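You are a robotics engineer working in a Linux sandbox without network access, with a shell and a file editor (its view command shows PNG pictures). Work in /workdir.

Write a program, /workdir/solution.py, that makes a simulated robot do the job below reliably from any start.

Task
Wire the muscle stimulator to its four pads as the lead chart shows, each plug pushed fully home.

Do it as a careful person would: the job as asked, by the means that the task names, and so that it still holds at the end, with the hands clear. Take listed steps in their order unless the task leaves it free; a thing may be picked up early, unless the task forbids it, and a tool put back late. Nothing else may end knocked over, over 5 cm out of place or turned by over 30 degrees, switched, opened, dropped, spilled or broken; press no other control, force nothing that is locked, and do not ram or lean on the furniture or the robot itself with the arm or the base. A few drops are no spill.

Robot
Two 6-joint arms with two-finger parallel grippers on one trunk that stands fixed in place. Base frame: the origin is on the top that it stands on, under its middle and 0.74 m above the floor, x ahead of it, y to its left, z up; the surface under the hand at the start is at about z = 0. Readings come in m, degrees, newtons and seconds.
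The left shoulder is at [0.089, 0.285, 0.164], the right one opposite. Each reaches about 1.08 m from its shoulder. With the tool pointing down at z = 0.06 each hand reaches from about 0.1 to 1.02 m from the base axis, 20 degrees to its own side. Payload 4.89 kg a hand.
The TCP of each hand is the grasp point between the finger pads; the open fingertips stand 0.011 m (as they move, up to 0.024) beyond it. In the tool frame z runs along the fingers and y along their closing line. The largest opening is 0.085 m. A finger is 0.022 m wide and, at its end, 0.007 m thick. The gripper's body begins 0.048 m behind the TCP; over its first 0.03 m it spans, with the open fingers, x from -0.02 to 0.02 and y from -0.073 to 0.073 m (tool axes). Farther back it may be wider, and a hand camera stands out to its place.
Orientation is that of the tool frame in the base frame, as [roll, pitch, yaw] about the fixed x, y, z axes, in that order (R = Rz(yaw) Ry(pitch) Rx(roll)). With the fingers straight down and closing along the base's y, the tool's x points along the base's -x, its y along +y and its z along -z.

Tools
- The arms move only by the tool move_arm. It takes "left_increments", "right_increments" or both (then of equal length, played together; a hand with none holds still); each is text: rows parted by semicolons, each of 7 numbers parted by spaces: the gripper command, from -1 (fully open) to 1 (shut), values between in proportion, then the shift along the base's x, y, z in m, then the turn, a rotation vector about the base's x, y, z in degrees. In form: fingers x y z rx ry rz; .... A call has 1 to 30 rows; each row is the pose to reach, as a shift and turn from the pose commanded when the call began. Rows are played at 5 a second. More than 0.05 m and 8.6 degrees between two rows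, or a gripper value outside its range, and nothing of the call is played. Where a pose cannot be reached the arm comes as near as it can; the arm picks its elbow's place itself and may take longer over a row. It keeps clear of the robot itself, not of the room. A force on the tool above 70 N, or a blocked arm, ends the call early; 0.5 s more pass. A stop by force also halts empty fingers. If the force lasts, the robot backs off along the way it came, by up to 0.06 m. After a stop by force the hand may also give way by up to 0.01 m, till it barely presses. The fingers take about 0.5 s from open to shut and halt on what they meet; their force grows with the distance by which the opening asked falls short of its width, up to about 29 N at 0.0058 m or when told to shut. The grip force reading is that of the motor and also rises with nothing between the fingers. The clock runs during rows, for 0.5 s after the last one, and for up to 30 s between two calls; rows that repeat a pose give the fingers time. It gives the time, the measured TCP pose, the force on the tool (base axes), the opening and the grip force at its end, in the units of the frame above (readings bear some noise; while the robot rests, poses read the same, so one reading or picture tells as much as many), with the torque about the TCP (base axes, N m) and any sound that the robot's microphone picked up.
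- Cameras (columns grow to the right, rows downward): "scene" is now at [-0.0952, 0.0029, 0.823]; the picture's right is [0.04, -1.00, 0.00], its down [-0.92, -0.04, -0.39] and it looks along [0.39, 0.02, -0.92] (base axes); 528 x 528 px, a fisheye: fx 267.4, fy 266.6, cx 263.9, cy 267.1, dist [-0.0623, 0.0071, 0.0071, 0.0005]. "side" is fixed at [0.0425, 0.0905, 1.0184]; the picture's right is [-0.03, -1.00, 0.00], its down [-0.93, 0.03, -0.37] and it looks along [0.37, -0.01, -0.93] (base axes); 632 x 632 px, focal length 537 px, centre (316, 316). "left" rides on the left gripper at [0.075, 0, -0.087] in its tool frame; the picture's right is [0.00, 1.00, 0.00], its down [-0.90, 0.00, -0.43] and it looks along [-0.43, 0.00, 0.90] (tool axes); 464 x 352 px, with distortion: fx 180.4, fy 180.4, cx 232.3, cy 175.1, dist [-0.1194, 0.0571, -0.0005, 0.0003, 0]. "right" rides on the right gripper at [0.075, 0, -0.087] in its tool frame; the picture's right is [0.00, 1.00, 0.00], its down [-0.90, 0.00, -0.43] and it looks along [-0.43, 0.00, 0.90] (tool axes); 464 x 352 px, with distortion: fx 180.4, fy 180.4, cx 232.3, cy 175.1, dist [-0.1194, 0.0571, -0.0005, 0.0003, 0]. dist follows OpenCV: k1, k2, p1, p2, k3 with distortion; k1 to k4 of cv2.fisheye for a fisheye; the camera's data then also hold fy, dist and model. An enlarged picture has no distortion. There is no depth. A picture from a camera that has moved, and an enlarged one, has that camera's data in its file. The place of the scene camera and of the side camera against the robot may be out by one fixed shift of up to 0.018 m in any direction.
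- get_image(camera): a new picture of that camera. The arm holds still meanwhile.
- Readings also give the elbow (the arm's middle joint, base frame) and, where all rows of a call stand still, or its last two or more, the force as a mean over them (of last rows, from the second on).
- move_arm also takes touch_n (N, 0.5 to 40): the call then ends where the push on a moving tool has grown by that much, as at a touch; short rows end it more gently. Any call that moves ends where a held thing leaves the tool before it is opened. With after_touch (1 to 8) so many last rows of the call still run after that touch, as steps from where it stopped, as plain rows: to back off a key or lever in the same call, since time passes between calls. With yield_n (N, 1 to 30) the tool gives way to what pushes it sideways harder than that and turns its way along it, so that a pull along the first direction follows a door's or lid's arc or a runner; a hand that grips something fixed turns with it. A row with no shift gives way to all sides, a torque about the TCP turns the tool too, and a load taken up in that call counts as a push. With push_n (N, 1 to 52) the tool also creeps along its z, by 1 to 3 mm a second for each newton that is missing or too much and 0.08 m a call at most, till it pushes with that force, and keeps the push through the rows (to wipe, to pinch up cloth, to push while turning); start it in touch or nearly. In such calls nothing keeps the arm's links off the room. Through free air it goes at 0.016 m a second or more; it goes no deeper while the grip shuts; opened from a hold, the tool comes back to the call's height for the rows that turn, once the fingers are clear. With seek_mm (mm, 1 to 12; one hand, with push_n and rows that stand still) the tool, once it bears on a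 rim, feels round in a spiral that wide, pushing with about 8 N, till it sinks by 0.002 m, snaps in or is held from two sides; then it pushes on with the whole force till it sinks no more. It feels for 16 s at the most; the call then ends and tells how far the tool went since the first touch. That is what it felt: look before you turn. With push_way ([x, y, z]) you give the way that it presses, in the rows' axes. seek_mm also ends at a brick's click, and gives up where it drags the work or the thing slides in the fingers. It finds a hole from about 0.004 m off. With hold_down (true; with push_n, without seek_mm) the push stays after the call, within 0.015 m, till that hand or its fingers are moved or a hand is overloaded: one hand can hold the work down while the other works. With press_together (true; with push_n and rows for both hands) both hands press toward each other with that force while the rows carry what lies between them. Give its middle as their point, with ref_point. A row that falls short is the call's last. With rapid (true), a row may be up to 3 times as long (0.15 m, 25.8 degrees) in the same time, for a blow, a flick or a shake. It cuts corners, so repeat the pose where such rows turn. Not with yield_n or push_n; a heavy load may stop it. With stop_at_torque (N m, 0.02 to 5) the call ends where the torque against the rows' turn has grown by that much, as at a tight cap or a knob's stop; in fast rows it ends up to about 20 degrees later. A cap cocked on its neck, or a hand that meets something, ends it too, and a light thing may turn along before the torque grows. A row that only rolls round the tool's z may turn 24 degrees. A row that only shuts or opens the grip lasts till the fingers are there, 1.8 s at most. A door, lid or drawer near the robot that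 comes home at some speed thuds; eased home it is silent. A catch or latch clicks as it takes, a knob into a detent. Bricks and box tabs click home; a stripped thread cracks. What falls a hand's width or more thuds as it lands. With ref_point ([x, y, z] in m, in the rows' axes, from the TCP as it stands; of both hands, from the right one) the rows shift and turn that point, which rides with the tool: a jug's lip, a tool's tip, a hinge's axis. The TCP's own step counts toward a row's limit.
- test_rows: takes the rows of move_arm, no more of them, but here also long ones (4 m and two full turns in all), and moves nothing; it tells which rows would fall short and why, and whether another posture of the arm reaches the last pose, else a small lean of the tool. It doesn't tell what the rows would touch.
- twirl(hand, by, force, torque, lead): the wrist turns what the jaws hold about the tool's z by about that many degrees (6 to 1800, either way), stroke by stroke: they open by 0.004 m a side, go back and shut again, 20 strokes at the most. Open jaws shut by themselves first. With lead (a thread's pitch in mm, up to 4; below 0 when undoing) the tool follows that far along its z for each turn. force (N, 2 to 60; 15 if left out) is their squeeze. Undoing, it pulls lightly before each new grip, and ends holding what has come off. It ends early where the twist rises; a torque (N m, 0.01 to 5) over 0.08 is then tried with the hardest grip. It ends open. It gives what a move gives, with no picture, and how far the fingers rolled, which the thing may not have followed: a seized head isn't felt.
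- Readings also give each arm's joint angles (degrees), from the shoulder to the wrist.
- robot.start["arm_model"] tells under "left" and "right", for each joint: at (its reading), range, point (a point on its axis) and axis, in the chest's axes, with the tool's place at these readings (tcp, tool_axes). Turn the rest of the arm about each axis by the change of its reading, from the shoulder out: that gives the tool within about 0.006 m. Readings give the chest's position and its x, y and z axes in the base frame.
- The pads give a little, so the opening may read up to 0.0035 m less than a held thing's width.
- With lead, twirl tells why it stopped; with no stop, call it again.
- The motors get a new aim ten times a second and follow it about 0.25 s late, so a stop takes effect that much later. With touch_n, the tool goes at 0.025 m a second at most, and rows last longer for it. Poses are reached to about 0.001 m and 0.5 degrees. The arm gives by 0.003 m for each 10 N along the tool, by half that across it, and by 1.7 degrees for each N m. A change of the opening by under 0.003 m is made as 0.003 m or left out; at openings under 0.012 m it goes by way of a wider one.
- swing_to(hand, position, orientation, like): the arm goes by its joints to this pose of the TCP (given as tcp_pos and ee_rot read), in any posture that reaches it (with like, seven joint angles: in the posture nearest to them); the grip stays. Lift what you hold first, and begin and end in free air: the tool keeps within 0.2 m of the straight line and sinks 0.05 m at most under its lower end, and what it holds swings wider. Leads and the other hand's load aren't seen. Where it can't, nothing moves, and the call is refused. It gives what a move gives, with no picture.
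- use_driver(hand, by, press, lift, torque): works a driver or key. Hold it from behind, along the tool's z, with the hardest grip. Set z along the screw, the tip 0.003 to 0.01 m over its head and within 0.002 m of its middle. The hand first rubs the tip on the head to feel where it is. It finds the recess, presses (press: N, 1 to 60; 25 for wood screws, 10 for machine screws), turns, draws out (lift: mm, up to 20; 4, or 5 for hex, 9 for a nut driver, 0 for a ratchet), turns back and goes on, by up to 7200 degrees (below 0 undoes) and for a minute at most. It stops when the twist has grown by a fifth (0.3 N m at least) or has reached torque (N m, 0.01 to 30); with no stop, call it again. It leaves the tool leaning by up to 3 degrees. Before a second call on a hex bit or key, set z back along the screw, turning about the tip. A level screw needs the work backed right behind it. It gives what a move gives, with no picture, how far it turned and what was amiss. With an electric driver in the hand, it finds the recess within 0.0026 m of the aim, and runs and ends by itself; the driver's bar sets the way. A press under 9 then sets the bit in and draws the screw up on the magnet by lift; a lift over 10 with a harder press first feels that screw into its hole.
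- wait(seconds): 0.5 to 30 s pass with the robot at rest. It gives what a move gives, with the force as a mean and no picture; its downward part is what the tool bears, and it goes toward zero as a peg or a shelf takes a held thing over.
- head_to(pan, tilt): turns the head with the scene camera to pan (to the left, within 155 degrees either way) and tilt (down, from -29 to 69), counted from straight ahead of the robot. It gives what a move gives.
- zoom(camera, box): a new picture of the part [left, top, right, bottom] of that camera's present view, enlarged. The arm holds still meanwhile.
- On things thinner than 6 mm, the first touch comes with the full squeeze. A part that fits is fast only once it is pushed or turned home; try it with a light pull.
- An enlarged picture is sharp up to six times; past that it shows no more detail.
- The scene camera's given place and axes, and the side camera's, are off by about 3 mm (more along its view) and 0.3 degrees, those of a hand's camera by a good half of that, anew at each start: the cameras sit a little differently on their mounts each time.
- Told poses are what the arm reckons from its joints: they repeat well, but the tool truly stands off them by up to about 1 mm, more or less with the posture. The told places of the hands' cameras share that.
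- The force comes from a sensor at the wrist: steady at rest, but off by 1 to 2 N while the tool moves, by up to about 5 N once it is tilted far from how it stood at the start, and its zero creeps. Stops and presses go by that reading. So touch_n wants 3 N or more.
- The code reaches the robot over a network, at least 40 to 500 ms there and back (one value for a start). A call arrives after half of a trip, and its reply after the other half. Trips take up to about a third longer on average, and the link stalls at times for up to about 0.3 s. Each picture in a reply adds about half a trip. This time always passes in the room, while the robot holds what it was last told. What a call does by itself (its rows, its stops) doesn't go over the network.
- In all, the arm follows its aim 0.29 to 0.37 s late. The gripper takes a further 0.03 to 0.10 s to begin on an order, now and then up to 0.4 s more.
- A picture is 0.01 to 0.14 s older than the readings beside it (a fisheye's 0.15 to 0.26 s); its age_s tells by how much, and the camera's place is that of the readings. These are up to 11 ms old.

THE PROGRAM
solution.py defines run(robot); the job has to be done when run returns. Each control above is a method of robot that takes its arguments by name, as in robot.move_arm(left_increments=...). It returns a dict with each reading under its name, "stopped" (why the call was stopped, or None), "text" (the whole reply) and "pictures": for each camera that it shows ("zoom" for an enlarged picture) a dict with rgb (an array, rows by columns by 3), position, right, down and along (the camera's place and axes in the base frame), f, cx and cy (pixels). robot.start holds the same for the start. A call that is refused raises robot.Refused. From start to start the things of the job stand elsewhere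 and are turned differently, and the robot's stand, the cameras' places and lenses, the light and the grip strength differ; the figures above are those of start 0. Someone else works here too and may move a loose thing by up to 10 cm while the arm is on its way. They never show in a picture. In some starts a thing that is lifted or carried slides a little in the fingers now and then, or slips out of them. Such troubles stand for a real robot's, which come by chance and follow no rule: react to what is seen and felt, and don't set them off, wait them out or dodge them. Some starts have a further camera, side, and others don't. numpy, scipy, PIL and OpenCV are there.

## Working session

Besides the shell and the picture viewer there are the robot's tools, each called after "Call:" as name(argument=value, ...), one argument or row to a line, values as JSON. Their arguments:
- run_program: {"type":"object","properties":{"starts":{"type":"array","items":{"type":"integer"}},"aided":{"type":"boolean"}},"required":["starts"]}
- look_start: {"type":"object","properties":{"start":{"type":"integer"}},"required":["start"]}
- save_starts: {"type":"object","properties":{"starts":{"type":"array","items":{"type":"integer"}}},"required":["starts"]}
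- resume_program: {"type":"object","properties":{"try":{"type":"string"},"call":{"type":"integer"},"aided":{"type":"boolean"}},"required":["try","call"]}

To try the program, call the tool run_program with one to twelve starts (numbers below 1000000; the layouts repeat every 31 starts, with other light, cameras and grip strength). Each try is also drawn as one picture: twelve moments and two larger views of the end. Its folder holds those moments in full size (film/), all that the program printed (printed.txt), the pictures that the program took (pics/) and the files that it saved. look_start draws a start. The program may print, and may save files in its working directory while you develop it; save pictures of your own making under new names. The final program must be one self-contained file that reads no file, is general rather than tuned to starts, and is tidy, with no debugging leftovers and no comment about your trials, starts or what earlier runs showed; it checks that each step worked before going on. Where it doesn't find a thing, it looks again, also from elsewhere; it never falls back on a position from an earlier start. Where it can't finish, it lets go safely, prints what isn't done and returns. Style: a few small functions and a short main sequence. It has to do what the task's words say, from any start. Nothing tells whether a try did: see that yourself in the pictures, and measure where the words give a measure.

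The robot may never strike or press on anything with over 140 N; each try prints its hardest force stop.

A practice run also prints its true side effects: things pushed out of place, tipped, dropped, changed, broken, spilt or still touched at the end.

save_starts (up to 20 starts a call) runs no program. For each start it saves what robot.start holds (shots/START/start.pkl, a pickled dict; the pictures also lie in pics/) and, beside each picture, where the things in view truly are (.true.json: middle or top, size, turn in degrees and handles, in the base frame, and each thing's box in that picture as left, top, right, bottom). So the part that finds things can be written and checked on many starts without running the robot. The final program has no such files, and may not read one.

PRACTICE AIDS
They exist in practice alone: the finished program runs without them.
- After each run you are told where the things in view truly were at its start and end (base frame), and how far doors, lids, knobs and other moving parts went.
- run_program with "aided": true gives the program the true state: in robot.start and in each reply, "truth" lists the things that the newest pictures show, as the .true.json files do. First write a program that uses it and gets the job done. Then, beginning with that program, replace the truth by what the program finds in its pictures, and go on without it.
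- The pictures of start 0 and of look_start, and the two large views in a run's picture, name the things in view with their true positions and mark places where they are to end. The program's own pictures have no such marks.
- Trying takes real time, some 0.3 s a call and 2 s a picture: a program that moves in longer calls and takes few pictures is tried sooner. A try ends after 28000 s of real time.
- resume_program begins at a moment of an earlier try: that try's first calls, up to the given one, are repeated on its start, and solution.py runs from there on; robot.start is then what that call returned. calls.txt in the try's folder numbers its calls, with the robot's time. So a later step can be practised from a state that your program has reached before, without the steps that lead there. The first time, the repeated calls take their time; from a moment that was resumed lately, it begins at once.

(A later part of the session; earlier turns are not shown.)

```bash
cd /workdir && cat /tmp/s14.txt | grep -v "^ [rgb] [01]" ; echo; cat /tmp/s6.txt | grep -v "^ [rgb] [01]"
```

```text
 ('work', 'green', ['pad', 'output'], 'slide_back', ([0.332, 0.442, 0. , 3. ]), ((0.01811943300038296),))
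 ('landing', (([ 0.14, -0.02, 0. , 15. ]), 180), (0.036889511576906585))
 ('work', 'green', ['pad', 'output'], 'move_lead', ([ 0.222, 0.547, 0. , 140. ]), '')
 ('work', 'green', ['pad', 'output'], 'plug_in', ([ 0.1425, -0.041 , 0. , 190. ]), ('right', 48))
 ('pushed', 15.0, ([ 1.0179, 0.1086, -0.0667]))
## green lead: there is no free place for it
 ('landing', (([ 0.12, 0.18, 0. , -75. ]), -45), (0.06699827718204711))
 ('work', 'red', ['pad', 'output'], 'move_lead', ([ 0.159 , 0.1795, 0. , 90. ]), '')
 ('landing', (([ 0.48, -0.1 , 0. , 0. ]), 0), (0.004999999999999993))
 ('work', 'green', ['output'], 'move_lead', ([ 0.1845, 0.0835, 0. , 170. ]), '')
 ('work', 'green', ['output'], 'plug_in', ([ 0.504, -0.107, 0. , 210. ]), ('right', 7))
 ('pushed', 15.6, ([1.5625, 0.4356, 1.1688]))
 ('work', 'red', ['pad', 'output'], 'plug_in', ([ 0.1155, 0.196 , 0. , 70. ]), ('left', 36))
 ('pushed', 10.0, ([-4.0449, -0.2525, 0.0192]))
 ('pushed', 14.1, ([ 0.1168, -0.3271, 0.4887]))
 ('work', 'red', ['output'], 'plug_in', ([ 0.1665, 0.0835, 0. , 250. ]), ('left', -5))
## red lead: there is no room to put its plug in
 ('work', 'red', ['output'], 'plug_in', ([ 0.168, 0.082, 0. , 250. ]), ('left', -5))
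## red lead: there is no room to put its plug in
 ('landing', (([ 0.12, 0.1 , 0. , -60. ]), 0), (0.07171001859222836))
 ('work', 'red', ['output'], 'move_lead', ([ 0.15 , 0.1495, 0. , 140. ]), '')
 ('landing', (([0.16, 0.02, 0. , 0. ]), 0), (0.07591489466495374))
 ('work', 'red', ['output'], 'move_lead', ([ 0.1485, 0.025 , 0. , 120. ]), '')
## red lead: something lies in the way of the fingers
 ('landing', (([ 0.18, -0.08, 0. , -105. ]), 0), (0.040651215039753955))
 ('work', 'yellow', ['pad', 'output'], 'move_lead', ([ 0.186 , 0.6685, 0. , 150. ]), '')
 ('work', 'yellow', ['pad', 'output'], 'plug_in', ([ 0.174 , -0.0725, 0. , 40. ]), ('left', 48))
 ('pushed', 8.8, ([-5.1505, -0.2196, 0.2066]))
 ('pushed', 15.1, ([1.0578, 0.054 , 0.7674]))
 ('work', 'yellow', ['output'], 'plug_in', ([ 0.204, -0.095, 0. , 260. ]), ('right', -5))
 ('pushed', 13.5, ([-0.4512, -0.3538, 0.7947]))
 ('work', 'blue', ['pad', 'output'], 'plug_in', ([ 0.267, -0.065, 0. , 200. ]), ('right', 48))
 ('pushed', 11.6, ([-2.403 , -0.1174, 0.7421]))
 ('pushed', 13.5, ([-0.5392, -0.1137, -0.4206]))
 ('work', 'blue', ['pad', 'output'], 'push_again', ([0.309, 0.157, 0.028]), '')
 ('pushed', 11.1, ([-2.9156, -0.5975, -0.423 ]))
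 ('pushed', 13.2, ([-0.7567, -0.2645, -0.5951]))
 ('work', 'blue', ['output'], 'plug_in', ([ 0.2595, -0.0035, 0. , 240. ]), ('left', -12))
 ('pushed', 14.8, ([ 0.7836, -1.1386, 0.8676]))
 ('landing', (([ 0.12, 0.06, 0. , 90. ]), 0), (0.039971731532167494))
 ('work', 'red', ['output'], 'move_lead', ([ 0.15, 0.13, 0. , 90. ]), '')
 ('landing', (([ 0.12, 0.06, 0. , 90. ]), 0), (0.07084000476152141))
 ('work', 'red', ['output'], 'move_lead', ([ 0.1035, 0.1345, 0. , 90. ]), '')
## red lead: there is no room for the hand
 ('landing', (([ 0.12, 0.1 , 0. , -60. ]), 0), (0.09767319023617844))
 ('work', 'red', ['output'], 'move_lead', ([ 0.126 , 0.1735, 0. , 40. ]), '')
## red lead: it is not in the fingers
 ('landing', (([ 0.12, 0.1 , 0. , -75. ]), 0), (0.03531598900791499))
 ('work', 'red', ['output'], 'move_lead', ([ 0.1155, 0.0955, 0. , 110. ]), '')
## red lead: it is not in the fingers
 ('landing', (([0.16, 0.02, 0. , 0. ]), 180), (0.05232689300364098))
 ('work', 'red', ['output'], 'move_lead', ([ 0.114 , 0.0355, 0. , 60. ]), '')
## red lead: there is no room for the hand
 ('landing', (([ 0.12, 0.18, 0. , -90. ]), 0), (0.12026637987741992))
 ('work', 'red', ['output'], 'move_lead', ([ 0.1575, 0.1975, 0. , 50. ]), '')
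## red lead: there is no room for the hand
 ('landing', (([ 0.12, 0.06, 0. , 90. ]), 0), (0.06425421531015002))
 ('work', 'red', ['output'], 'move_lead', ([ 0.105 , 0.1285, 0. , 90. ]), '')
## red lead: there is no room for the hand
 ('landing', (([ 0.12, 0.04, 0. , -30. ]), 0), (0.08945073108507248))
 ('work', 'red', ['output'], 'move_lead', ([ 0.117, 0.163, 0. , 50. ]), '')
## red lead: it is not in the fingers
 ('landing', (([ 0.12, 0.1 , 0. , -90. ]), 135), (0.08481069244696166))
 ('work', 'red', ['output'], 'move_lead', ([ 0.1005, 0.0055, 0. , 20. ]), '')
 ('work', 'red', ['output'], 'plug_in', ([ 0.1365, 0.0955, 0. , 50. ]), ('left', -5))
## red lead: there is no room to hold the stimulator
 ('work', 'blue', ['pad'], 'push_again', ([0.3073, 0.157 , 0.028 ]), '')
 ('pushed', 11.3, ([-2.6735, -0.9122, 0.3898]))
 ('pushed', 13.4, ([-0.6171, -0.4183, -0.1265]))
 ('work', 'blue', ['pad'], 'push_again', ([0.3073, 0.155 , 0.028 ]), '')
 ('pushed', 11.1, ([-2.9111, -0.7855, 0.2116]))
 ('pushed', 11.6, ([-2.3674, -0.8175, 0.0256]))
 ('pushed', 12.6, ([-1.3522, -0.4904, 0.2549]))
 ('work', 'blue', ['pad'], 'push_again', ([0.3073, 0.155 , 0.028 ]), '')
 ('pushed', 11.5, ([-2.4771, -0.6051, -0.0991]))
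 ('pushed', 12.3, ([-1.6542, -0.4855, 0.1984]))
 ('pushed', 13.7, ([-0.275 , -0.7316, 0.2488]))
 ('work', 'blue', ['pad'], 'push_again', ([0.3073, 0.155 , 0.028 ]), '')
 ('pushed', 11.6, ([-2.4252, -0.2819, -0.447 ]))
 ('pushed', 12.2, ([-1.8025, -0.7299, 0.1305]))
 ('pushed', 14.6, ([ 0.6109, -0.1766, 0.3002]))
 ('work', 'blue', ['pad'], 'push_again', ([0.3073, 0.155 , 0.028 ]), '')
 ('pushed', 11.7, ([-2.2617, -0.7726, 0.0058]))
 ('pushed', 12.3, ([-1.7334, -0.3843, 0.0441]))
 ('pushed', 14.3, ([ 0.3025, -0.384 , 0.2004]))
## red lead: there is no free place for it
## no lead can be worked on
 ('work', 'blue', ['pad'], 'push_again', ([0.3073, 0.157 , 0.028 ]), '')
 ('pushed', 11.2, ([-2.776 , -0.5063, -0.4116]))
 ('pushed', 12.0, ([-2.0147, -0.4153, 0.3963]))
 ('pushed', 13.5, ([-0.4614, -0.4765, -0.2451]))
## red lead: there is no free place for it

 ('work', 'green', ['pad', 'output'], 'slide_back', ([ 0.292, 0.49 , 0. , -3. ]), ((0.03300000000000003),))
 ('landing', (([ 0.32, 0.08, 0. , -15. ]), -90), (0.22113389990648505))
 ('work', 'green', ['pad', 'output'], 'move_lead', ([0.408 , 0.6685, 0. , 0. ]), '')
## green lead: the left arm did not get there: stopped in row 7 (left hand): the held thing left the tool; the commanded pose is now the measured one
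 ('work', 'red', ['pad', 'output'], 'plug_in', ([ 0.1065, 0.1285, 0. , 150. ]), ('left', 48))
 ('pushed', 10.4, ([-3.5526, 0.0332, 0.3103]))
 ('pushed', 15.5, ([ 1.512 , -0.1697, -0.1356]))
 ('work', 'red', ['output'], 'plug_in', ([ 0.072 , 0.1015, 0. , 210. ]), ('left', 7))
## red lead: the left arm has no clear way there
 ('work', 'red', ['output'], 'plug_in', ([ 0.0735, 0.0985, 0. , 210. ]), ('left', 7))
## red lead: there is no room to hold the stimulator
 ('work', 'red', ['output'], 'push_again', ([0.2762, 0.5594, 0.036 ]), '')
## red lead: there is no room to hold the stimulator
 ('landing', (([0.18, 0.04, 0. , 0. ]), -90), 0.25)
 ('work', 'blue', ['pad', 'output'], 'move_lead', ([ 0.408 , -0.0395, 0. , 140. ]), '')
 ('work', 'blue', ['pad', 'output'], 'plug_in', ([ 0.1815, 0.0655, 0. , 180. ]), ('left', 48))
 ('pushed', 9.7, ([-4.3046, 0.3251, -1.3086]))
 ('pushed', 14.5, ([ 0.5001, 0.2523, -1.426 ]))
 ('landing', (([0.12, 0.08, 0. , 0. ]), 180), (0.09400569868358404))
 ('work', 'blue', ['output'], 'move_lead', ([ 0.279 , 0.0595, 0. , 60. ]), '')
 ('work', 'blue', ['output'], 'plug_in', ([ 0.15 , 0.1045, 0. , 160. ]), ('left', 7))
## blue lead: there is no room to put its plug in
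 ('work', 'blue', ['output'], 'plug_in', ([ 0.1485, 0.103 , 0. , 160. ]), ('left', 7))
## blue lead: there is no room to put its plug in
 ('landing', (([0.12, 0.08, 0. , 0. ]), 0), (0.08600796015449545))
 ('work', 'blue', ['output'], 'move_lead', ([ 0.231 , 0.1105, 0. , 40. ]), '')
 ('work', 'blue', ['output'], 'plug_in', ([ 0.141 , 0.0415, 0. , 220. ]), ('left', 7))
## blue lead: there is no room to hold the stimulator
 ('landing', (([ 0.38, 0.06, 0. , -30. ]), 180), (0.12428394908434486))
 ('work', 'green', ['pad', 'output'], 'move_lead', ([ 0.2865, -0.0425, 0. , 60. ]), '')
 ('landing', (([ 0.38, 0.06, 0. , -30. ]), 0), (0.08473550728127648))
 ('work', 'green', ['pad', 'output'], 'move_lead', ([ 0.483, 0.028, 0. , 40. ]), '')
 ('work', 'green', ['pad', 'output'], 'plug_in', ([ 0.4845, 0.022 , 0. , 110. ]), ('left', 36))
## green lead: something lies in the way of the fingers
 ('work', 'green', ['pad', 'output'], 'plug_in', ([ 0.4845, 0.0205, 0. , 110. ]), ('left', 36))
## green lead: something lies in the way of the fingers
 ('landing', (([ 0.18, 0.06, 0. , -15. ]), -90), (0.23631141416816487))
 ('work', 'yellow', ['pad', 'output'], 'move_lead', ([ 0.549 , 0.8305, 0. , 20. ]), '')
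## yellow lead: the left arm did not get there: stopped in row 5 (left hand): the held thing left the tool; the commanded pose is now the measured one
 ('landing', (([ 0.18, 0.06, 0. , -15. ]), -90), (0.1839028982671716))
 ('work', 'yellow', ['pad', 'output'], 'move_lead', ([ 0.096 , -0.2135, 0. , 0. ]), '')
 ('work', 'yellow', ['pad', 'output'], 'plug_in', ([ 0.2805, 0.0925, 0. , 160. ]), ('left', 48))
 ('pushed', 11.3, ([-2.7046, -0.1656, 0.1486]))
 ('pushed', 12.6, ([-1.401 , 0.0623, 0.3167]))
 ('pushed', 15.9, ([1.8765, 0.2141, 0.3179]))
 ('landing', (([ 0.22, 0.02, 0. , 30. ]), 45), (0.0919432398412484))
 ('work', 'yellow', ['output'], 'move_lead', ([ 0.2865, 0.103 , 0. , 80. ]), '')
 ('work', 'yellow', ['output'], 'plug_in', ([ 0.2595, 0.016 , 0. , 200. ]), ('left', -12))
## yellow lead: there is no room to put its plug in
 ('work', 'yellow', ['output'], 'plug_in', ([ 0.2625, 0.013 , 0. , 200. ]), ('left', -12))
## yellow lead: there is no room to put its plug in
 ('work', 'blue', ['output'], 'push_again', ([0.2716, 0.5156, 0.036 ]), '')
## blue lead: there is no room to hold the stimulator
 ('work', 'blue', ['output'], 'push_again', ([0.2716, 0.5156, 0.036 ]), '')
## blue lead: there is no room to hold the stimulator
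 ('work', 'blue', ['output'], 'push_again', ([0.2716, 0.5156, 0.036 ]), '')
## blue lead: there is no room to hold the stimulator
```

```bash
cd /workdir && wc -l src/* && cat src/p0_head.py src/p2_arm.py
```

```text
   82 src/p0_head.py
  358 src/p1_vision.py
  171 src/p2_arm.py
  303 src/p3_scene.py
  360 src/p4_plugs.py
  270 src/p5_cords.py
  130 src/p6_main.py
 1674 total
"""Wire the muscle stimulator to its four pads as the lead chart shows.

The head camera surveys the table and reads the chart. The right hand seats each lead's plugs,
first in the pad, then in the output, aiming with its own camera. A lead that it cannot take
where it lies is carried by its cord to a free place first. Lengths are in m, angles in degrees.
"""
from contextlib import suppress
from dataclasses import dataclass, field
from itertools import product, takewhile

import cv2
import numpy as np
from scipy import ndimage
from scipy.optimize import least_squares, linear_sum_assignment
from scipy.spatial import cKDTree
from scipy.spatial.distance import cdist
from scipy.spatial.transform import Rotation

X, Y, UP = np.eye(3)

HUES = {'red': -30, 'blue': 113, 'yellow': -80, 'green': -163}
CHROMA = {'red': 0.8, 'blue': 0.75, 'yellow': 0.9, 'green': 0.47}
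GLYPHS = {'A': '01110 01110 01010 01010 11011 11111 11011', 'B': '11110 11011 11011 11110 11011 11011 11111',
          'C': '01110 11011 11010 11000 11000 11011 01110', 'D': '11110 11011 11011 11011 11011 11011 11110'}

PIN, BODY, PLUG_RADIUS, FILLET, CORD = 0.014, 0.0282, 0.006, 0.001, 0.5
SLEEVE, SLEEVE_RADII = 0.01, (0.004, 0.0028)
BOARD, BOARD_TOP = (-0.075, 0.075, -0.11, 0.11), 0.008
DISC_RADIUS, DISC_TOP, HOLE_RADIUS = 0.0289, 0.01, 0.0023
PADS = np.array([[u, v, 0.028] for u in (0.037, -0.037) for v in (0.045, -0.045)])
CASE, CASE_TOP = (-0.055, 0.055, -0.1, 0.1), 0.074
LABEL, DISPLAY = (-0.02, 0.0435, -0.0878, 0.0878), (-0.0136, 0.0152, -0.0002, 0.08)
SOCKETS = np.array([[-0.055, v, 0.036] for v in (0.066, 0.022, -0.022, -0.066)])
HOME = 0.002
THINGS = {'pad': 'pad board', 'output': 'muscle stimulator'}
SHAPES = {'pad': (BOARD, BOARD_TOP), 'output': (CASE, CASE_TOP)}


class Trouble(Exception):
    """A step did not work."""


# ---------------------------------------------------------------- geometry

def unit(v):
    return v / np.linalg.norm(v, axis=-1, keepdims=True)


def turn(axis, degrees):
    return Rotation.from_rotvec(np.asarray(axis) * degrees, degrees=True).as_matrix()


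def angle_of(R):
    return np.degrees(np.arccos(np.clip((np.trace(R) - 1) / 2, -1, 1)))


def heading(degrees):
    return turn(UP, degrees)[:, 0]


def tilted(pose):
    return turn(UP, pose[3]) @ turn([*pose[4:], 0, 0, 0][:3], 1)


def placed(pose, points):
    """Base-frame places of points of a thing whose pose is (x, y, z, yaw), or that with roll and pitch."""
    return np.asarray(points) @ tilted(pose).T + pose[:3]


def grid(low, high, step):
    """Points (x, y) of a rectangle, x along the rows."""
    return np.stack(np.meshgrid(*(np.arange(a, b + step / 2, step) for a, b in zip(low, high)), indexing='ij'), -1)


def at_height(xy, z):
    return np.concatenate([xy, np.full(np.shape(xy)[:-1] + (1,), z)], -1)


def inside(u, v, box):
    return (u > box[0]) & (u < box[1]) & (v > box[2]) & (v < box[3])


# ---------------------------------------------------------------- the arms

SHOULDER, UPPER_ARM, FOREARM, SIDESTEP, WRIST, TOOL = np.array([0.06, -0.42, 0.164]), 0.425, 0.392, 0.134, 0.1, 0.242
MIRROR = {'right': np.array([1, 1, 1]), 'left': np.array([1, -1, 1])}
LIMITS = np.array([[-160, 160], [-85, 100], [12, 163], [-58, 265], [15, 165], [-168, 168]])
OTHER = {'right': 'left', 'left': 'right'}
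ARMS_APART = 0.03
PARK = np.array([80, -15, 45, 30, 90, 0])
FINGERTIP, PAD_HALF = 0.0235, 0.011
LENS_PLACE, LENS_AXES = np.array([0.075, 0, -0.087]), np.array([[0, -0.9, -0.43], [1, 0, 0], [0, -0.43, 0.9]])
# Balls (x, y, z, radius) that cover the nearly shut hand and its camera, in the tool frame.
HAND_BALLS = np.array([(x, side * y, z, r) for side in (1, -1) for x, y, z, r in (
    (0.006, 0.017, 0.018, 0.005), (-0.006, 0.017, 0.018, 0.005), (0, 0.014, 0.005, 0.01), (0, 0.019, -0.01, 0.012),
    (0, 0.03, -0.03, 0.016), (0, 0.038, -0.05, 0.018), (0, 0.048, -0.07, 0.019))] + [
    (0.081, 0, -0.1, 0.026), (0.05, 0, -0.125, 0.02), (0, 0, -0.1, 0.04), (0, 0, -0.14, 0.04), (0, 0, -0.19, 0.042)])
FINGER_BALLS = HAND_BALLS[:, 2] > 0


def ball_chain(start, end, radius, count):
    return np.c_[np.linspace(start, end, count), np.full(count, radius)]


POST_BALLS = np.vstack([ball_chain([0, 0, 0.02], [-0.1, 0, 0.8], 0.03, 20), [[0.035, 0, 0.085, 0.03]]])


def forward(hand, q):
    """The TCP pose at these joint angles, and balls covering the arm's outer links and its base."""
    pan, lift, elbow, pitch, swing, roll = np.radians(q)
    out, side = np.array([np.cos(pan), np.sin(pan), 0]), np.array([-np.sin(pan), np.cos(pan), 0])
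    joint = SHOULDER + UPPER_ARM * (np.sin(lift) * out + np.cos(lift) * UP)
    wrist = joint + FOREARM * (np.sin(lift + elbow) * out + np.cos(lift + elbow) * UP)
    slope = lift + elbow - pitch
    ahead, below = np.cos(slope) * out - np.sin(slope) * UP, -np.sin(slope) * out - np.cos(slope) * UP
    flange = wrist + SIDESTEP * side + WRIST * ahead
    z = np.sin(swing) * below + np.cos(swing) * side
    x = -np.cos(roll) * ahead - np.sin(roll) * np.cross(z, ahead)
    links = np.vstack([ball_chain(flange, flange - WRIST * ahead, 0.045, 3),
                       ball_chain(wrist + 0.07 * side, wrist - 0.013 * side, 0.045, 3),
                       ball_chain(wrist, joint, 0.045, 8), ball_chain(joint, joint + 0.147 * side, (0.058, 0.07, 0.097), 3),
                       ball_chain(joint + 0.138 * side, SHOULDER + 0.138 * side, 0.052, 8)[1:-1]])
    base = np.vstack([ball_chain(SHOULDER * [1, 1, 0], SHOULDER - 0.1 * UP, 0.075, 2),
                      ball_chain(SHOULDER - 0.06 * UP, SHOULDER + 0.02 * UP, 0.06, 3),
                      ball_chain(SHOULDER + 0.05 * side, SHOULDER + 0.155 * side, 0.058, 4)])
    m = MIRROR[hand]
    R = np.c_[x * m, np.cross(z * m, x * m), z * m]
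    return ((flange + TOOL * z) * m, R), links * np.r_[m, 1], base * np.r_[m, 1]


def hand_balls(pose):
    return np.c_[HAND_BALLS[:, :3] @ pose[1].T + pose[0], HAND_BALLS[:, 3]]


def arm_balls(hand, q):
    pose, links, base = forward(hand, q)
    return np.vstack([hand_balls(pose), links, base])


def gaps_between(ours, theirs):
    """For each of our balls, the gap to the nearest of theirs."""
    return (cdist(ours[:, :3], theirs[:, :3]) - theirs[:, 3]).min(1) - ours[:, 3]


def inverse(hand, pose):
    """Joint angles for a TCP pose, elbow up, or None."""
    p, x, z = (v * MIRROR[hand] for v in (pose[0], pose[1][:, 0], pose[1][:, 2]))
    flange = p - TOOL * z - SHOULDER
    if np.hypot(*flange[:2]) <= SIDESTEP:
        return None
    pan = np.arctan2(flange[1], flange[0]) - np.arcsin(SIDESTEP / np.hypot(*flange[:2]))
    out, side = np.array([np.cos(pan), np.sin(pan), 0]), np.array([-np.sin(pan), np.cos(pan), 0])
    slope = np.arctan2(-z @ out, -z[2])
    ahead = np.cos(slope) * out - np.sin(slope) * UP
    wrist = flange - SIDESTEP * side - WRIST * ahead
    cosine = (wrist @ wrist - UPPER_ARM ** 2 - FOREARM ** 2) / (2 * UPPER_ARM * FOREARM)
    if abs(cosine) > 1:
        return None
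    elbow = np.arccos(cosine)
    lift = np.arctan2(wrist @ out, wrist[2]) - np.arctan2(FOREARM * np.sin(elbow), UPPER_ARM + FOREARM * cosine)
    q = np.degrees([pan, lift, elbow, lift + elbow - slope, np.arccos(np.clip(z @ side, -1, 1)),
                    np.arctan2(-x @ np.cross(z, ahead), -x @ ahead)])
    return q if ((q > LIMITS[:, 0]) & (q < LIMITS[:, 1])).all() else None


def shifted(pose, by):
    return pose[0] + by, pose[1]


def between(a, b, share):
    turning = Rotation.from_matrix(b[1] @ a[1].T).as_rotvec(degrees=True)
    return a[0] + share * (b[0] - a[0]), turn(turning, share) @ a[1]


def rows_apart(a, b, step):
    return max(np.linalg.norm(a[0] - b[0]) / step, angle_of(a[1] @ b[1].T) / 7)


def straight(start, end, step):
    """Poses along a straight line, one for each row."""
    count = max(1, int(np.ceil(rows_apart(start, end, step))))
    return [between(start, end, k / count) for k in range(1, count + 1)]


def swung(hand, start, end, step):
    """Poses on the way from one set of joint angles to another, one for each row."""
    probe = [forward(hand, q)[0] for q in np.linspace(start, end, 13)]
    count = int(np.ceil(12.5 * max(rows_apart(a, b, step) for a, b in zip(probe, probe[1:]))))
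    return [forward(hand, q)[0] for q in np.linspace(start, end, count + 1)[1:]]


class Arm:
    """One arm, with its latest readings, balls that cover it and the pose that it was last told."""

    def __init__(self, robot, hand):
        self.robot, self.hand = robot, hand
        self.read(robot.start)
        self.told, self.opening, self.taken_at, self.bracing = self.pose, min(self.width, 0.085), None, False

    def read(self, reply):
        def value(name):
            return np.array(reply[f'{self.hand}_{name}'])
        self.pose = value('tcp_pos'), Rotation.from_euler('xyz', value('ee_rot'), degrees=True).as_matrix()
        self.q, self.width, self.force = np.delete(value('joint angles'), 2), value('width'), value('wrist_force')
        self.stopped = reply['stopped']
        self.balls = arm_balls(self.hand, self.q)

    def play(self, poses, at_once=20, **options):
        """Go through these poses, so many in each call; False if the arm was stopped or fell short."""
        for first in range(0, len(poses), at_once):
            part, start = poses[first:first + at_once], self.told
            rows = [[1 - self.opening / 0.0425, *(p - start[0]),
                     *Rotation.from_matrix(R @ start[1].T).as_rotvec(degrees=True)] for p, R in part]
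            text = '; '.join(' '.join(f'{number:.5f}' for number in row) for row in rows)
            try:
                self.read(self.robot.move_arm(**{f'{self.hand}_increments': text}, **options))
            except self.robot.Refused as refusal:
                raise Trouble(f'a move of the {self.hand} arm was refused: {refusal}') from refusal
            load, (p, R) = np.linalg.norm(self.force), part[-1]
            if self.stopped or np.linalg.norm(self.pose[0] - p) > 0.003 + 0.0004 * load \
                    or angle_of(self.pose[1] @ R.T) > 3 + 0.1 * load:
                self.told = self.pose
                return False
            self.told = between(part[-1], self.pose, 0.25 if load < 2.5 else 0)
        return True

    def follow(self, poses, **options):
        if not self.play(poses, **options):
            raise Trouble(f'the {self.hand} arm did not get there: {self.stopped}')

    def go(self, pose, step=0.04, **options):
        self.follow(straight(self.told, pose, step), **options)

    def grip(self, opening):
        self.opening = opening
        self.play([self.told])

    def take(self):
        self.taken_at = self.pose
        self.grip(0)

    def look(self, at=None, zoom=1.0):
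        """An undistorted picture from the hand camera: all of its view, or enlarged round a point."""
        lens, (p, R) = self.robot.start['pictures'][self.hand], self.pose
        size = np.array(lens['rgb'].shape[1::-1])
        middle = size / 2
        if at is not None:
            ray = (R.T @ (at - p) - LENS_PLACE) @ LENS_AXES
            middle = np.clip(lens['f'] * ray[:2] / ray[2] + middle, size / zoom / 2, size - size / zoom / 2)
        box = np.r_[middle - size / zoom / 2, middle + size / zoom / 2]
        return self.robot.zoom(camera=self.hand, box=np.round(box).astype(int).tolist())['pictures']['zoom']
```

```bash
cd /workdir && cat src/p3_scene.py
```

```text
# ---------------------------------------------------------------- the scene

@dataclass
class Lead:
    """A line of the chart. Each end ('pad', 'output') that was put in is noted with how it was held, and its gap."""
    colour: str
    output: int
    letter: str
    pad: int
    seated: dict = field(default_factory=dict)
    gaps: dict = field(default_factory=dict)
    setbacks: list = field(default_factory=list)
    snags: int = 0
    moved: bool = False

    def undone(self):
        return [end for end in THINGS if self.gaps.get(end, PIN) > HOME]


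@dataclass
class Scene:
    """What the head camera shows. Marks are the points of the table that have a lead's colour."""
    eye: np.ndarray
    arms: dict
    leads: list
    poses: dict
    first: 'Scene' = None
    wall: float = 9.0
    clutter: np.ndarray = None
    marks: dict = field(default_factory=dict)
    cords: dict = field(default_factory=dict)
    plugs: dict = field(default_factory=dict)
    obstacles: list = field(default_factory=list)
    braces: dict = field(default_factory=dict)

    def hole(self, lead, end):
        """Where this end of the lead belongs, and the way that it goes in."""
        pose = self.poses[end]
        if end == 'pad':
            return placed(pose, PADS[lead.pad]), -UP
        return placed(pose, SOCKETS[lead.output]), heading(pose[3])

    def seated_body(self, lead, end, length):
        hole, way = self.hole(lead, end)
        return hole - np.linspace(0.004, length, 8)[:, None] * way

    def shadow(self, points):
        """The points of the table that these points hide from the head camera."""
        return (self.eye + (points - self.eye) * self.eye[2] / (self.eye[2] - points[..., 2:]))[..., :2]

    def cover(self, end):
        """The points of the table that the board or the stimulator stands on or hides."""
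        box, top = SHAPES[end]
        return self.shadow(np.vstack([footprint(self.poses[end], box, z) for z in np.linspace(0, top, 5)]))

    def map_obstacles(self):
        """List what stands on the table, each as the points that it covers and its height."""
        board, case = self.poses['pad'], self.poses['output']
        found = [(self.clutter, 0.2), (footprint(case, CASE), CASE_TOP), (footprint(board, BOARD), BOARD_TOP),
                 (np.vstack([ring(pad, 0.012, 12)[0] for pad in placed(board, PADS)]), PADS[0, 2])]
        for lead in self.leads:
            for end in lead.seated:
                body = self.seated_body(lead, end, 0.045)
                found.append((np.vstack([ring(point, PLUG_RADIUS, 6)[0] for point in body]), body[-1, 2] + PLUG_RADIUS))
        self.obstacles = [(cKDTree(points[:, :2]), top) for points, top in found if len(points)]
        self.braces = {}


def footprint(pose, box, z=0):
    return placed(pose, at_height(grid(box[::2], box[1::2], 0.005), z).reshape(-1, 3))


def distance_to(xy, points, most=1.0):
    """How far each of the places xy lies from the nearest of the points, on the table."""
    if not len(points):
        return np.full(np.shape(xy)[:-1], most)
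    tree = cKDTree(np.asarray(points)[:, :2])
    return np.minimum(tree.query(np.asarray(xy)[..., :2], distance_upper_bound=most)[0], most)


def near(xy, points, distance):
    return distance_to(xy, points, distance) < distance


class Head:
    """The camera on the robot's head."""

    def __init__(self, robot):
        self.robot, self.lens, self.chart, self.first = robot, None, None, None
        self.shift, self.calibrated = np.zeros(3), False

    def corrected(self, pic):
        return dict(pic, position=pic['position'] + self.shift)

    def correct(self, shift):
        """Take the camera to stand off its told place by this shift, and forget what was surveyed before."""
        self.shift, self.first = shift, None
        self.lens, self.chart = self.corrected(self.lens), self.corrected(self.chart)

    def aim(self, pan):
        self.robot.head_to(pan=pan, tilt=67)
        self.lens = self.corrected(self.robot.get_image(camera='scene')['pictures']['scene'])

    def look(self, points):
        """An undistorted picture that takes in these points."""
        pixels = project(self.lens, points)
        middle, half = (pixels.min(0) + pixels.max(0)) / 2, np.ptp(pixels, axis=0).max() / 2
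        box = np.clip([middle - half, middle + half], 0, self.lens['rgb'].shape[1::-1]).ravel()
        return self.corrected(self.robot.zoom(camera='scene', box=np.round(box).astype(int).tolist())['pictures']['zoom'])

    def look_over(self, xs, ys):
        return self.look([[x, y, 0] for x in np.linspace(*xs, 3) for y in np.linspace(*ys, 3)])

    def behind_chart(self, xy):
        """Which places on the table the chart hides."""
        sheet = np.linalg.inv(chart_sheet(find_bars(self.chart)))
        spots = cv2.perspectiveTransform(project(self.chart, at_height(xy, 0)), sheet)
        return inside(spots[..., 0], spots[..., 1], (-0.3, 1.3, -2.5, 3.6))


def find_wall(view, xy):
    """The y of the dark crease at the foot of a wall to the left, if there is one."""
    profile = np.median(view[xy[:, 0, 0] > 0.25].mean(-1), 0)
    dip = (ndimage.gaussian_filter1d(profile, 12) - ndimage.gaussian_filter1d(profile, 2)) * (xy[0, :, 1] > 0.5)
    return xy[0, dip.argmax(), 1] if dip.max() > 0.1 else 9.0


def large_parts(mask, gap, area, step):
    """The parts of a mask, joined over this gap, that cover at least this area."""
    parts, _ = ndimage.label(cv2.dilate(np.uint8(mask), disc(gap, step)))
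    return (np.bincount(parts.ravel(), mask.ravel())[parts] * step ** 2 > area) & (parts > 0)


def long_parts(mask, gap, length, step):
    """The parts of a mask, joined over this gap, that reach over at least this length."""
    parts, _ = ndimage.label(cv2.dilate(np.uint8(mask), disc(gap, step)))
    spans = [np.hypot(*(np.array(parts[box].shape) * step - gap)) for box in ndimage.find_objects(parts)]
    return np.array([0, *spans])[parts] > length


def find_clutter(view, step, known):
    """Mask of whatever else stands on the table, with all that it hides."""
    edges = (ndimage.gaussian_gradient_magnitude(view.mean(-1), 0.002 / step) > 15 * step) & ~known
    edges &= large_parts(edges, 0.012, 0.0006, step)
    border = int(0.05 / step)
    closed = cv2.morphologyEx(np.pad(np.uint8(edges), border), cv2.MORPH_CLOSE, disc(0.06, step))
    closed[-border:] = closed[:, :border] = 1
    filled = ndimage.binary_fill_holes(closed)[border:-border, border:-border]
    return filled & large_parts(filled, step, 0.003, step)


def find_flats(pics):
    """Poses of the board, which takes the leads' pad ends, and of the stimulator."""
    yaws = range(-45, 46, 3)
    poses = {'pad': find_flat(pics, 'pad', (0.1, -0.3), (0.55, 0.6), yaws, 0.45),
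             'output': find_flat(pics, 'output', (0.2, -0.1), (0.5, 0.7), yaws, 0.35)}
    if any(pose is None for pose in poses.values()):
        raise Trouble('the pad board or the stimulator is not in view')
    return poses


def find_leads(scene, masks, xy, step):
    """Note the marks, the cord and the loose plugs of each lead."""
    for colour, mask in masks.items():
        mask = mask * long_parts(mask > 0.5, 0.009, 0.044, step)
        scene.marks[colour], scene.cords[colour], scene.plugs[colour] = xy[mask > 0.5], [], []
        lead = next(lead for lead in scene.leads if lead.colour == colour)
        if len(scene.marks[colour]):
            crop = ndimage.find_objects(cv2.dilate(np.uint8(mask > 0.5), disc(0.02, step)))[0]
            seated = [spot for end in lead.seated for spot in scene.shadow(scene.seated_body(lead, end, 0.05))]
            cord = find_cord(mask[crop], xy[crop], step, range(0, 180, 10), 0.015)
            slant = (scene.marks[colour].mean(0) - scene.eye[:2]) / scene.eye[2]
            plugs = find_plugs(mask[crop], xy[crop], step, range(0, 360, 10), slant)
            scene.cords[colour] = [spot for spot in cord if not near(spot, seated, 0.05) and not near(spot, plugs, 0.03)]
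            scene.plugs[colour] = [plug for plug in plugs if not near(plug, seated, 0.02)][:2 - len(lead.seated)]


def check_seats(head, scene, end):
    """Measure how deep the plugs at this end sit; those that are gone count as loose again."""
    pose, box = scene.poses[end], BOARD if end == 'pad' else (-0.12, 0.06, -0.11, 0.11)
    pic = head.look(footprint(pose, box, 0.04))
    scene.poses[end] = fit_flat(pic, end, pose)
    for lead in scene.leads:
        if end in lead.seated:
            lead.gaps[end] = seat_gap(pic, lead.colour, *scene.hole(lead, end))
            if lead.gaps[end] is None:
                del lead.gaps[end], lead.seated[end]
    scene.poses[end] = pose


def survey(head, arms, leads):
    """Find everything on the table; both arms have to be parked."""
    pics = [head.look_over((0.02, 0.66), (y - 0.24, y + 0.24)) for y in (-0.24, 0.22, 0.7)]
    scene, step = Scene(pics[0]['position'], arms, leads, find_flats(pics)), 0.0015
    for end in THINGS:
        if any(end in lead.seated for lead in leads):
            check_seats(head, scene, end)
    xy = grid((0.0, -0.5), (0.66, 1.0), step)
    view = top_view(pics, at_height(xy, 0.004))
    scene.wall = find_wall(view, xy)
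    bases = near(xy, scene.shadow(np.vstack([forward(hand, PARK)[2][:, :3] for hand in MIRROR])), 0.11)
    post = near(xy, scene.shadow(POST_BALLS[[0, 1, 2, -1], :3]), 0.07)
    label = near(xy, scene.shadow(footprint(scene.poses['output'], LABEL, CASE_TOP)), 0.008)
    things = near(xy, np.vstack([scene.cover(end) for end in THINGS]), 0.025)
    masks = {colour: lead_mask(view, colour, step) * ~label for colour in HUES}
    masks['blue'] *= ~near(xy, scene.shadow(np.vstack([forward(hand, PARK)[2][3:, :3] for hand in MIRROR])), 0.085)
    coloured = cv2.dilate(np.uint8(sum(masks.values()) > 0.5), disc(0.022, step)) > 0
    clutter = head.behind_chart(xy) | find_clutter(
        view, step, bases | post | things | coloured | (xy[..., 1] > scene.wall - 0.03))
    scene.clutter = xy[::4, ::4][clutter[::4, ::4]]
    scene.first = head.first = head.first or scene
    scene.clutter = np.unique(np.vstack([scene.clutter, scene.first.clutter]), axis=0)
    find_leads(scene, {colour: mask * ~clutter * (xy[..., 1] < scene.wall + 0.01) for colour, mask in masks.items()},
               xy, step)
    scene.map_obstacles()
    return scene


def look_at_chart(head):
    """An enlarged picture of the lead chart."""
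    for y in (0.15, -0.1, 0.4, -0.35):
        wide = head.look_over((0.45, 0.9), (y - 0.28, y + 0.28))
        with suppress(Trouble):
            corners = np.float32([[[-0.4, -2.5], [1.4, -2.5], [-0.4, 4], [1.4, 4]]])
            pixels = cv2.perspectiveTransform(corners, chart_sheet(find_bars(wide)))[0] - [wide['cx'], wide['cy']]
            return head.look(wide['position'] + wide['along'] * wide['f'] + pixels @ [wide['right'], wide['down']])
    raise Trouble('the lead chart is not in view')


def read_wiring(head):
    """The leads as the chart lists them, each with its output and its pad."""
    head.chart = look_at_chart(head)
    board = find_flats([head.look_over((0.02, 0.66), (y - 0.24, y + 0.24)) for y in (-0.1, 0.35)])['pad']
    letters = read_pads(head.look(footprint(board, 1.15 * np.array(BOARD))), board)
    return [Lead(colour, output, letter, letters.index(letter))
            for output, (colour, letter) in enumerate(read_chart(head.chart))]


# ---------------------------------------------------------------- keeping clear

def clearance(scene, hand, pose, alone=False):
    """The least gap, at this pose, between the arm and the scene, itself and (unless alone) the other arm."""
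    q = inverse(hand, pose)
    if q is None:
        return -1
    (_, links, base), tool = forward(hand, q), hand_balls(pose)
    balls = np.vstack([tool, links])
    gaps = [scene.wall - 0.005 - (balls[:, 1] + balls[:, 3]).max(),
            np.subtract(*np.vstack([tool[~FINGER_BALLS], links])[:, 2:].T).min() + 0.01,
            gaps_between(balls[:len(tool) + 6], base).min() - 0.036, gaps_between(tool, links[8:]).min() - 0.03,
            gaps_between(balls, POST_BALLS).min(), (LIMITS[2, 1] - 4 - q[2]) / 500]
    for tree, top in scene.obstacles:
        gaps.append((np.hypot(tree.query(balls[:, :2])[0], np.maximum(balls[:, 2] - top, 0)) - balls[:, 3]).min())
    if not alone:
        gaps.append(gaps_between(np.vstack([balls, base]), scene.arms[OTHER[hand]].balls).min() - ARMS_APART)
    return min(gaps)


def room(scene, hand, *poses):
    return min(clearance(scene, hand, pose) for pose in poses)


def best_of(options, gap_of, enough=0.015, least=0.002):
    """Of (cost, option) pairs, the option with the most room for its cost; None if none has room."""
    best, score = None, -np.inf
    for cost, option in sorted(options, key=lambda pair: pair[0]):
        if enough - cost <= score:
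            break
        gap = min(gap_of(option), enough)
        if gap > least and gap - cost > score:
            best, score = option, gap - cost
    return best


def travel(arm, scene, goal, via=(), step=0.045, least=-0.005):
    """Swing the arm to a pose, raising it or swinging it out on the way as far as it takes to pass everything."""
    stops = [inverse(arm.hand, pose) for pose in (arm.told, *via, goal)]
    stops[0] = arm.q if stops[0] is None else stops[0]
    if any(q is None for q in stops):
        raise Trouble(f'that is out of the {arm.hand} arm\'s reach')

    def path(detours):
        first, last = (q - [out, rise, 0, rise / 2, 0, 0] for q, (out, rise) in zip((stops[0], stops[-1]), detours))
        corners = [stops[0], first, *stops[1:-1], last, stops[-1]]
        return [pose for a, b in zip(corners, corners[1:]) for pose in swung(arm.hand, a, b, step)] or [goal]

    def gap(detours):
        least_gap, floor = 1, min(arm.told[0][2], goal[0][2]) - 0.04
        for pose in path(detours):
            if least_gap > least and min(np.linalg.norm(pose[0] - end[0]) for end in (arm.told, goal)) > 0.03:
                least_gap = min(least_gap, clearance(scene, arm.hand, pose), pose[0][2] - floor)
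        return least_gap
    options = product([(0, 0), (0, 10), (0, 20), (0, 35), (15, 5), (30, 15)], repeat=2)
    detours = best_of([(np.sum(detours) / 4000, detours) for detours in options], gap, 0.025, least)
    if detours is None:
        raise Trouble(f'the {arm.hand} arm has no clear way there')
    arm.follow(path(detours))


def park(arm, scene):
    travel(arm, scene, forward(arm.hand, PARK)[0], least=-9)
```

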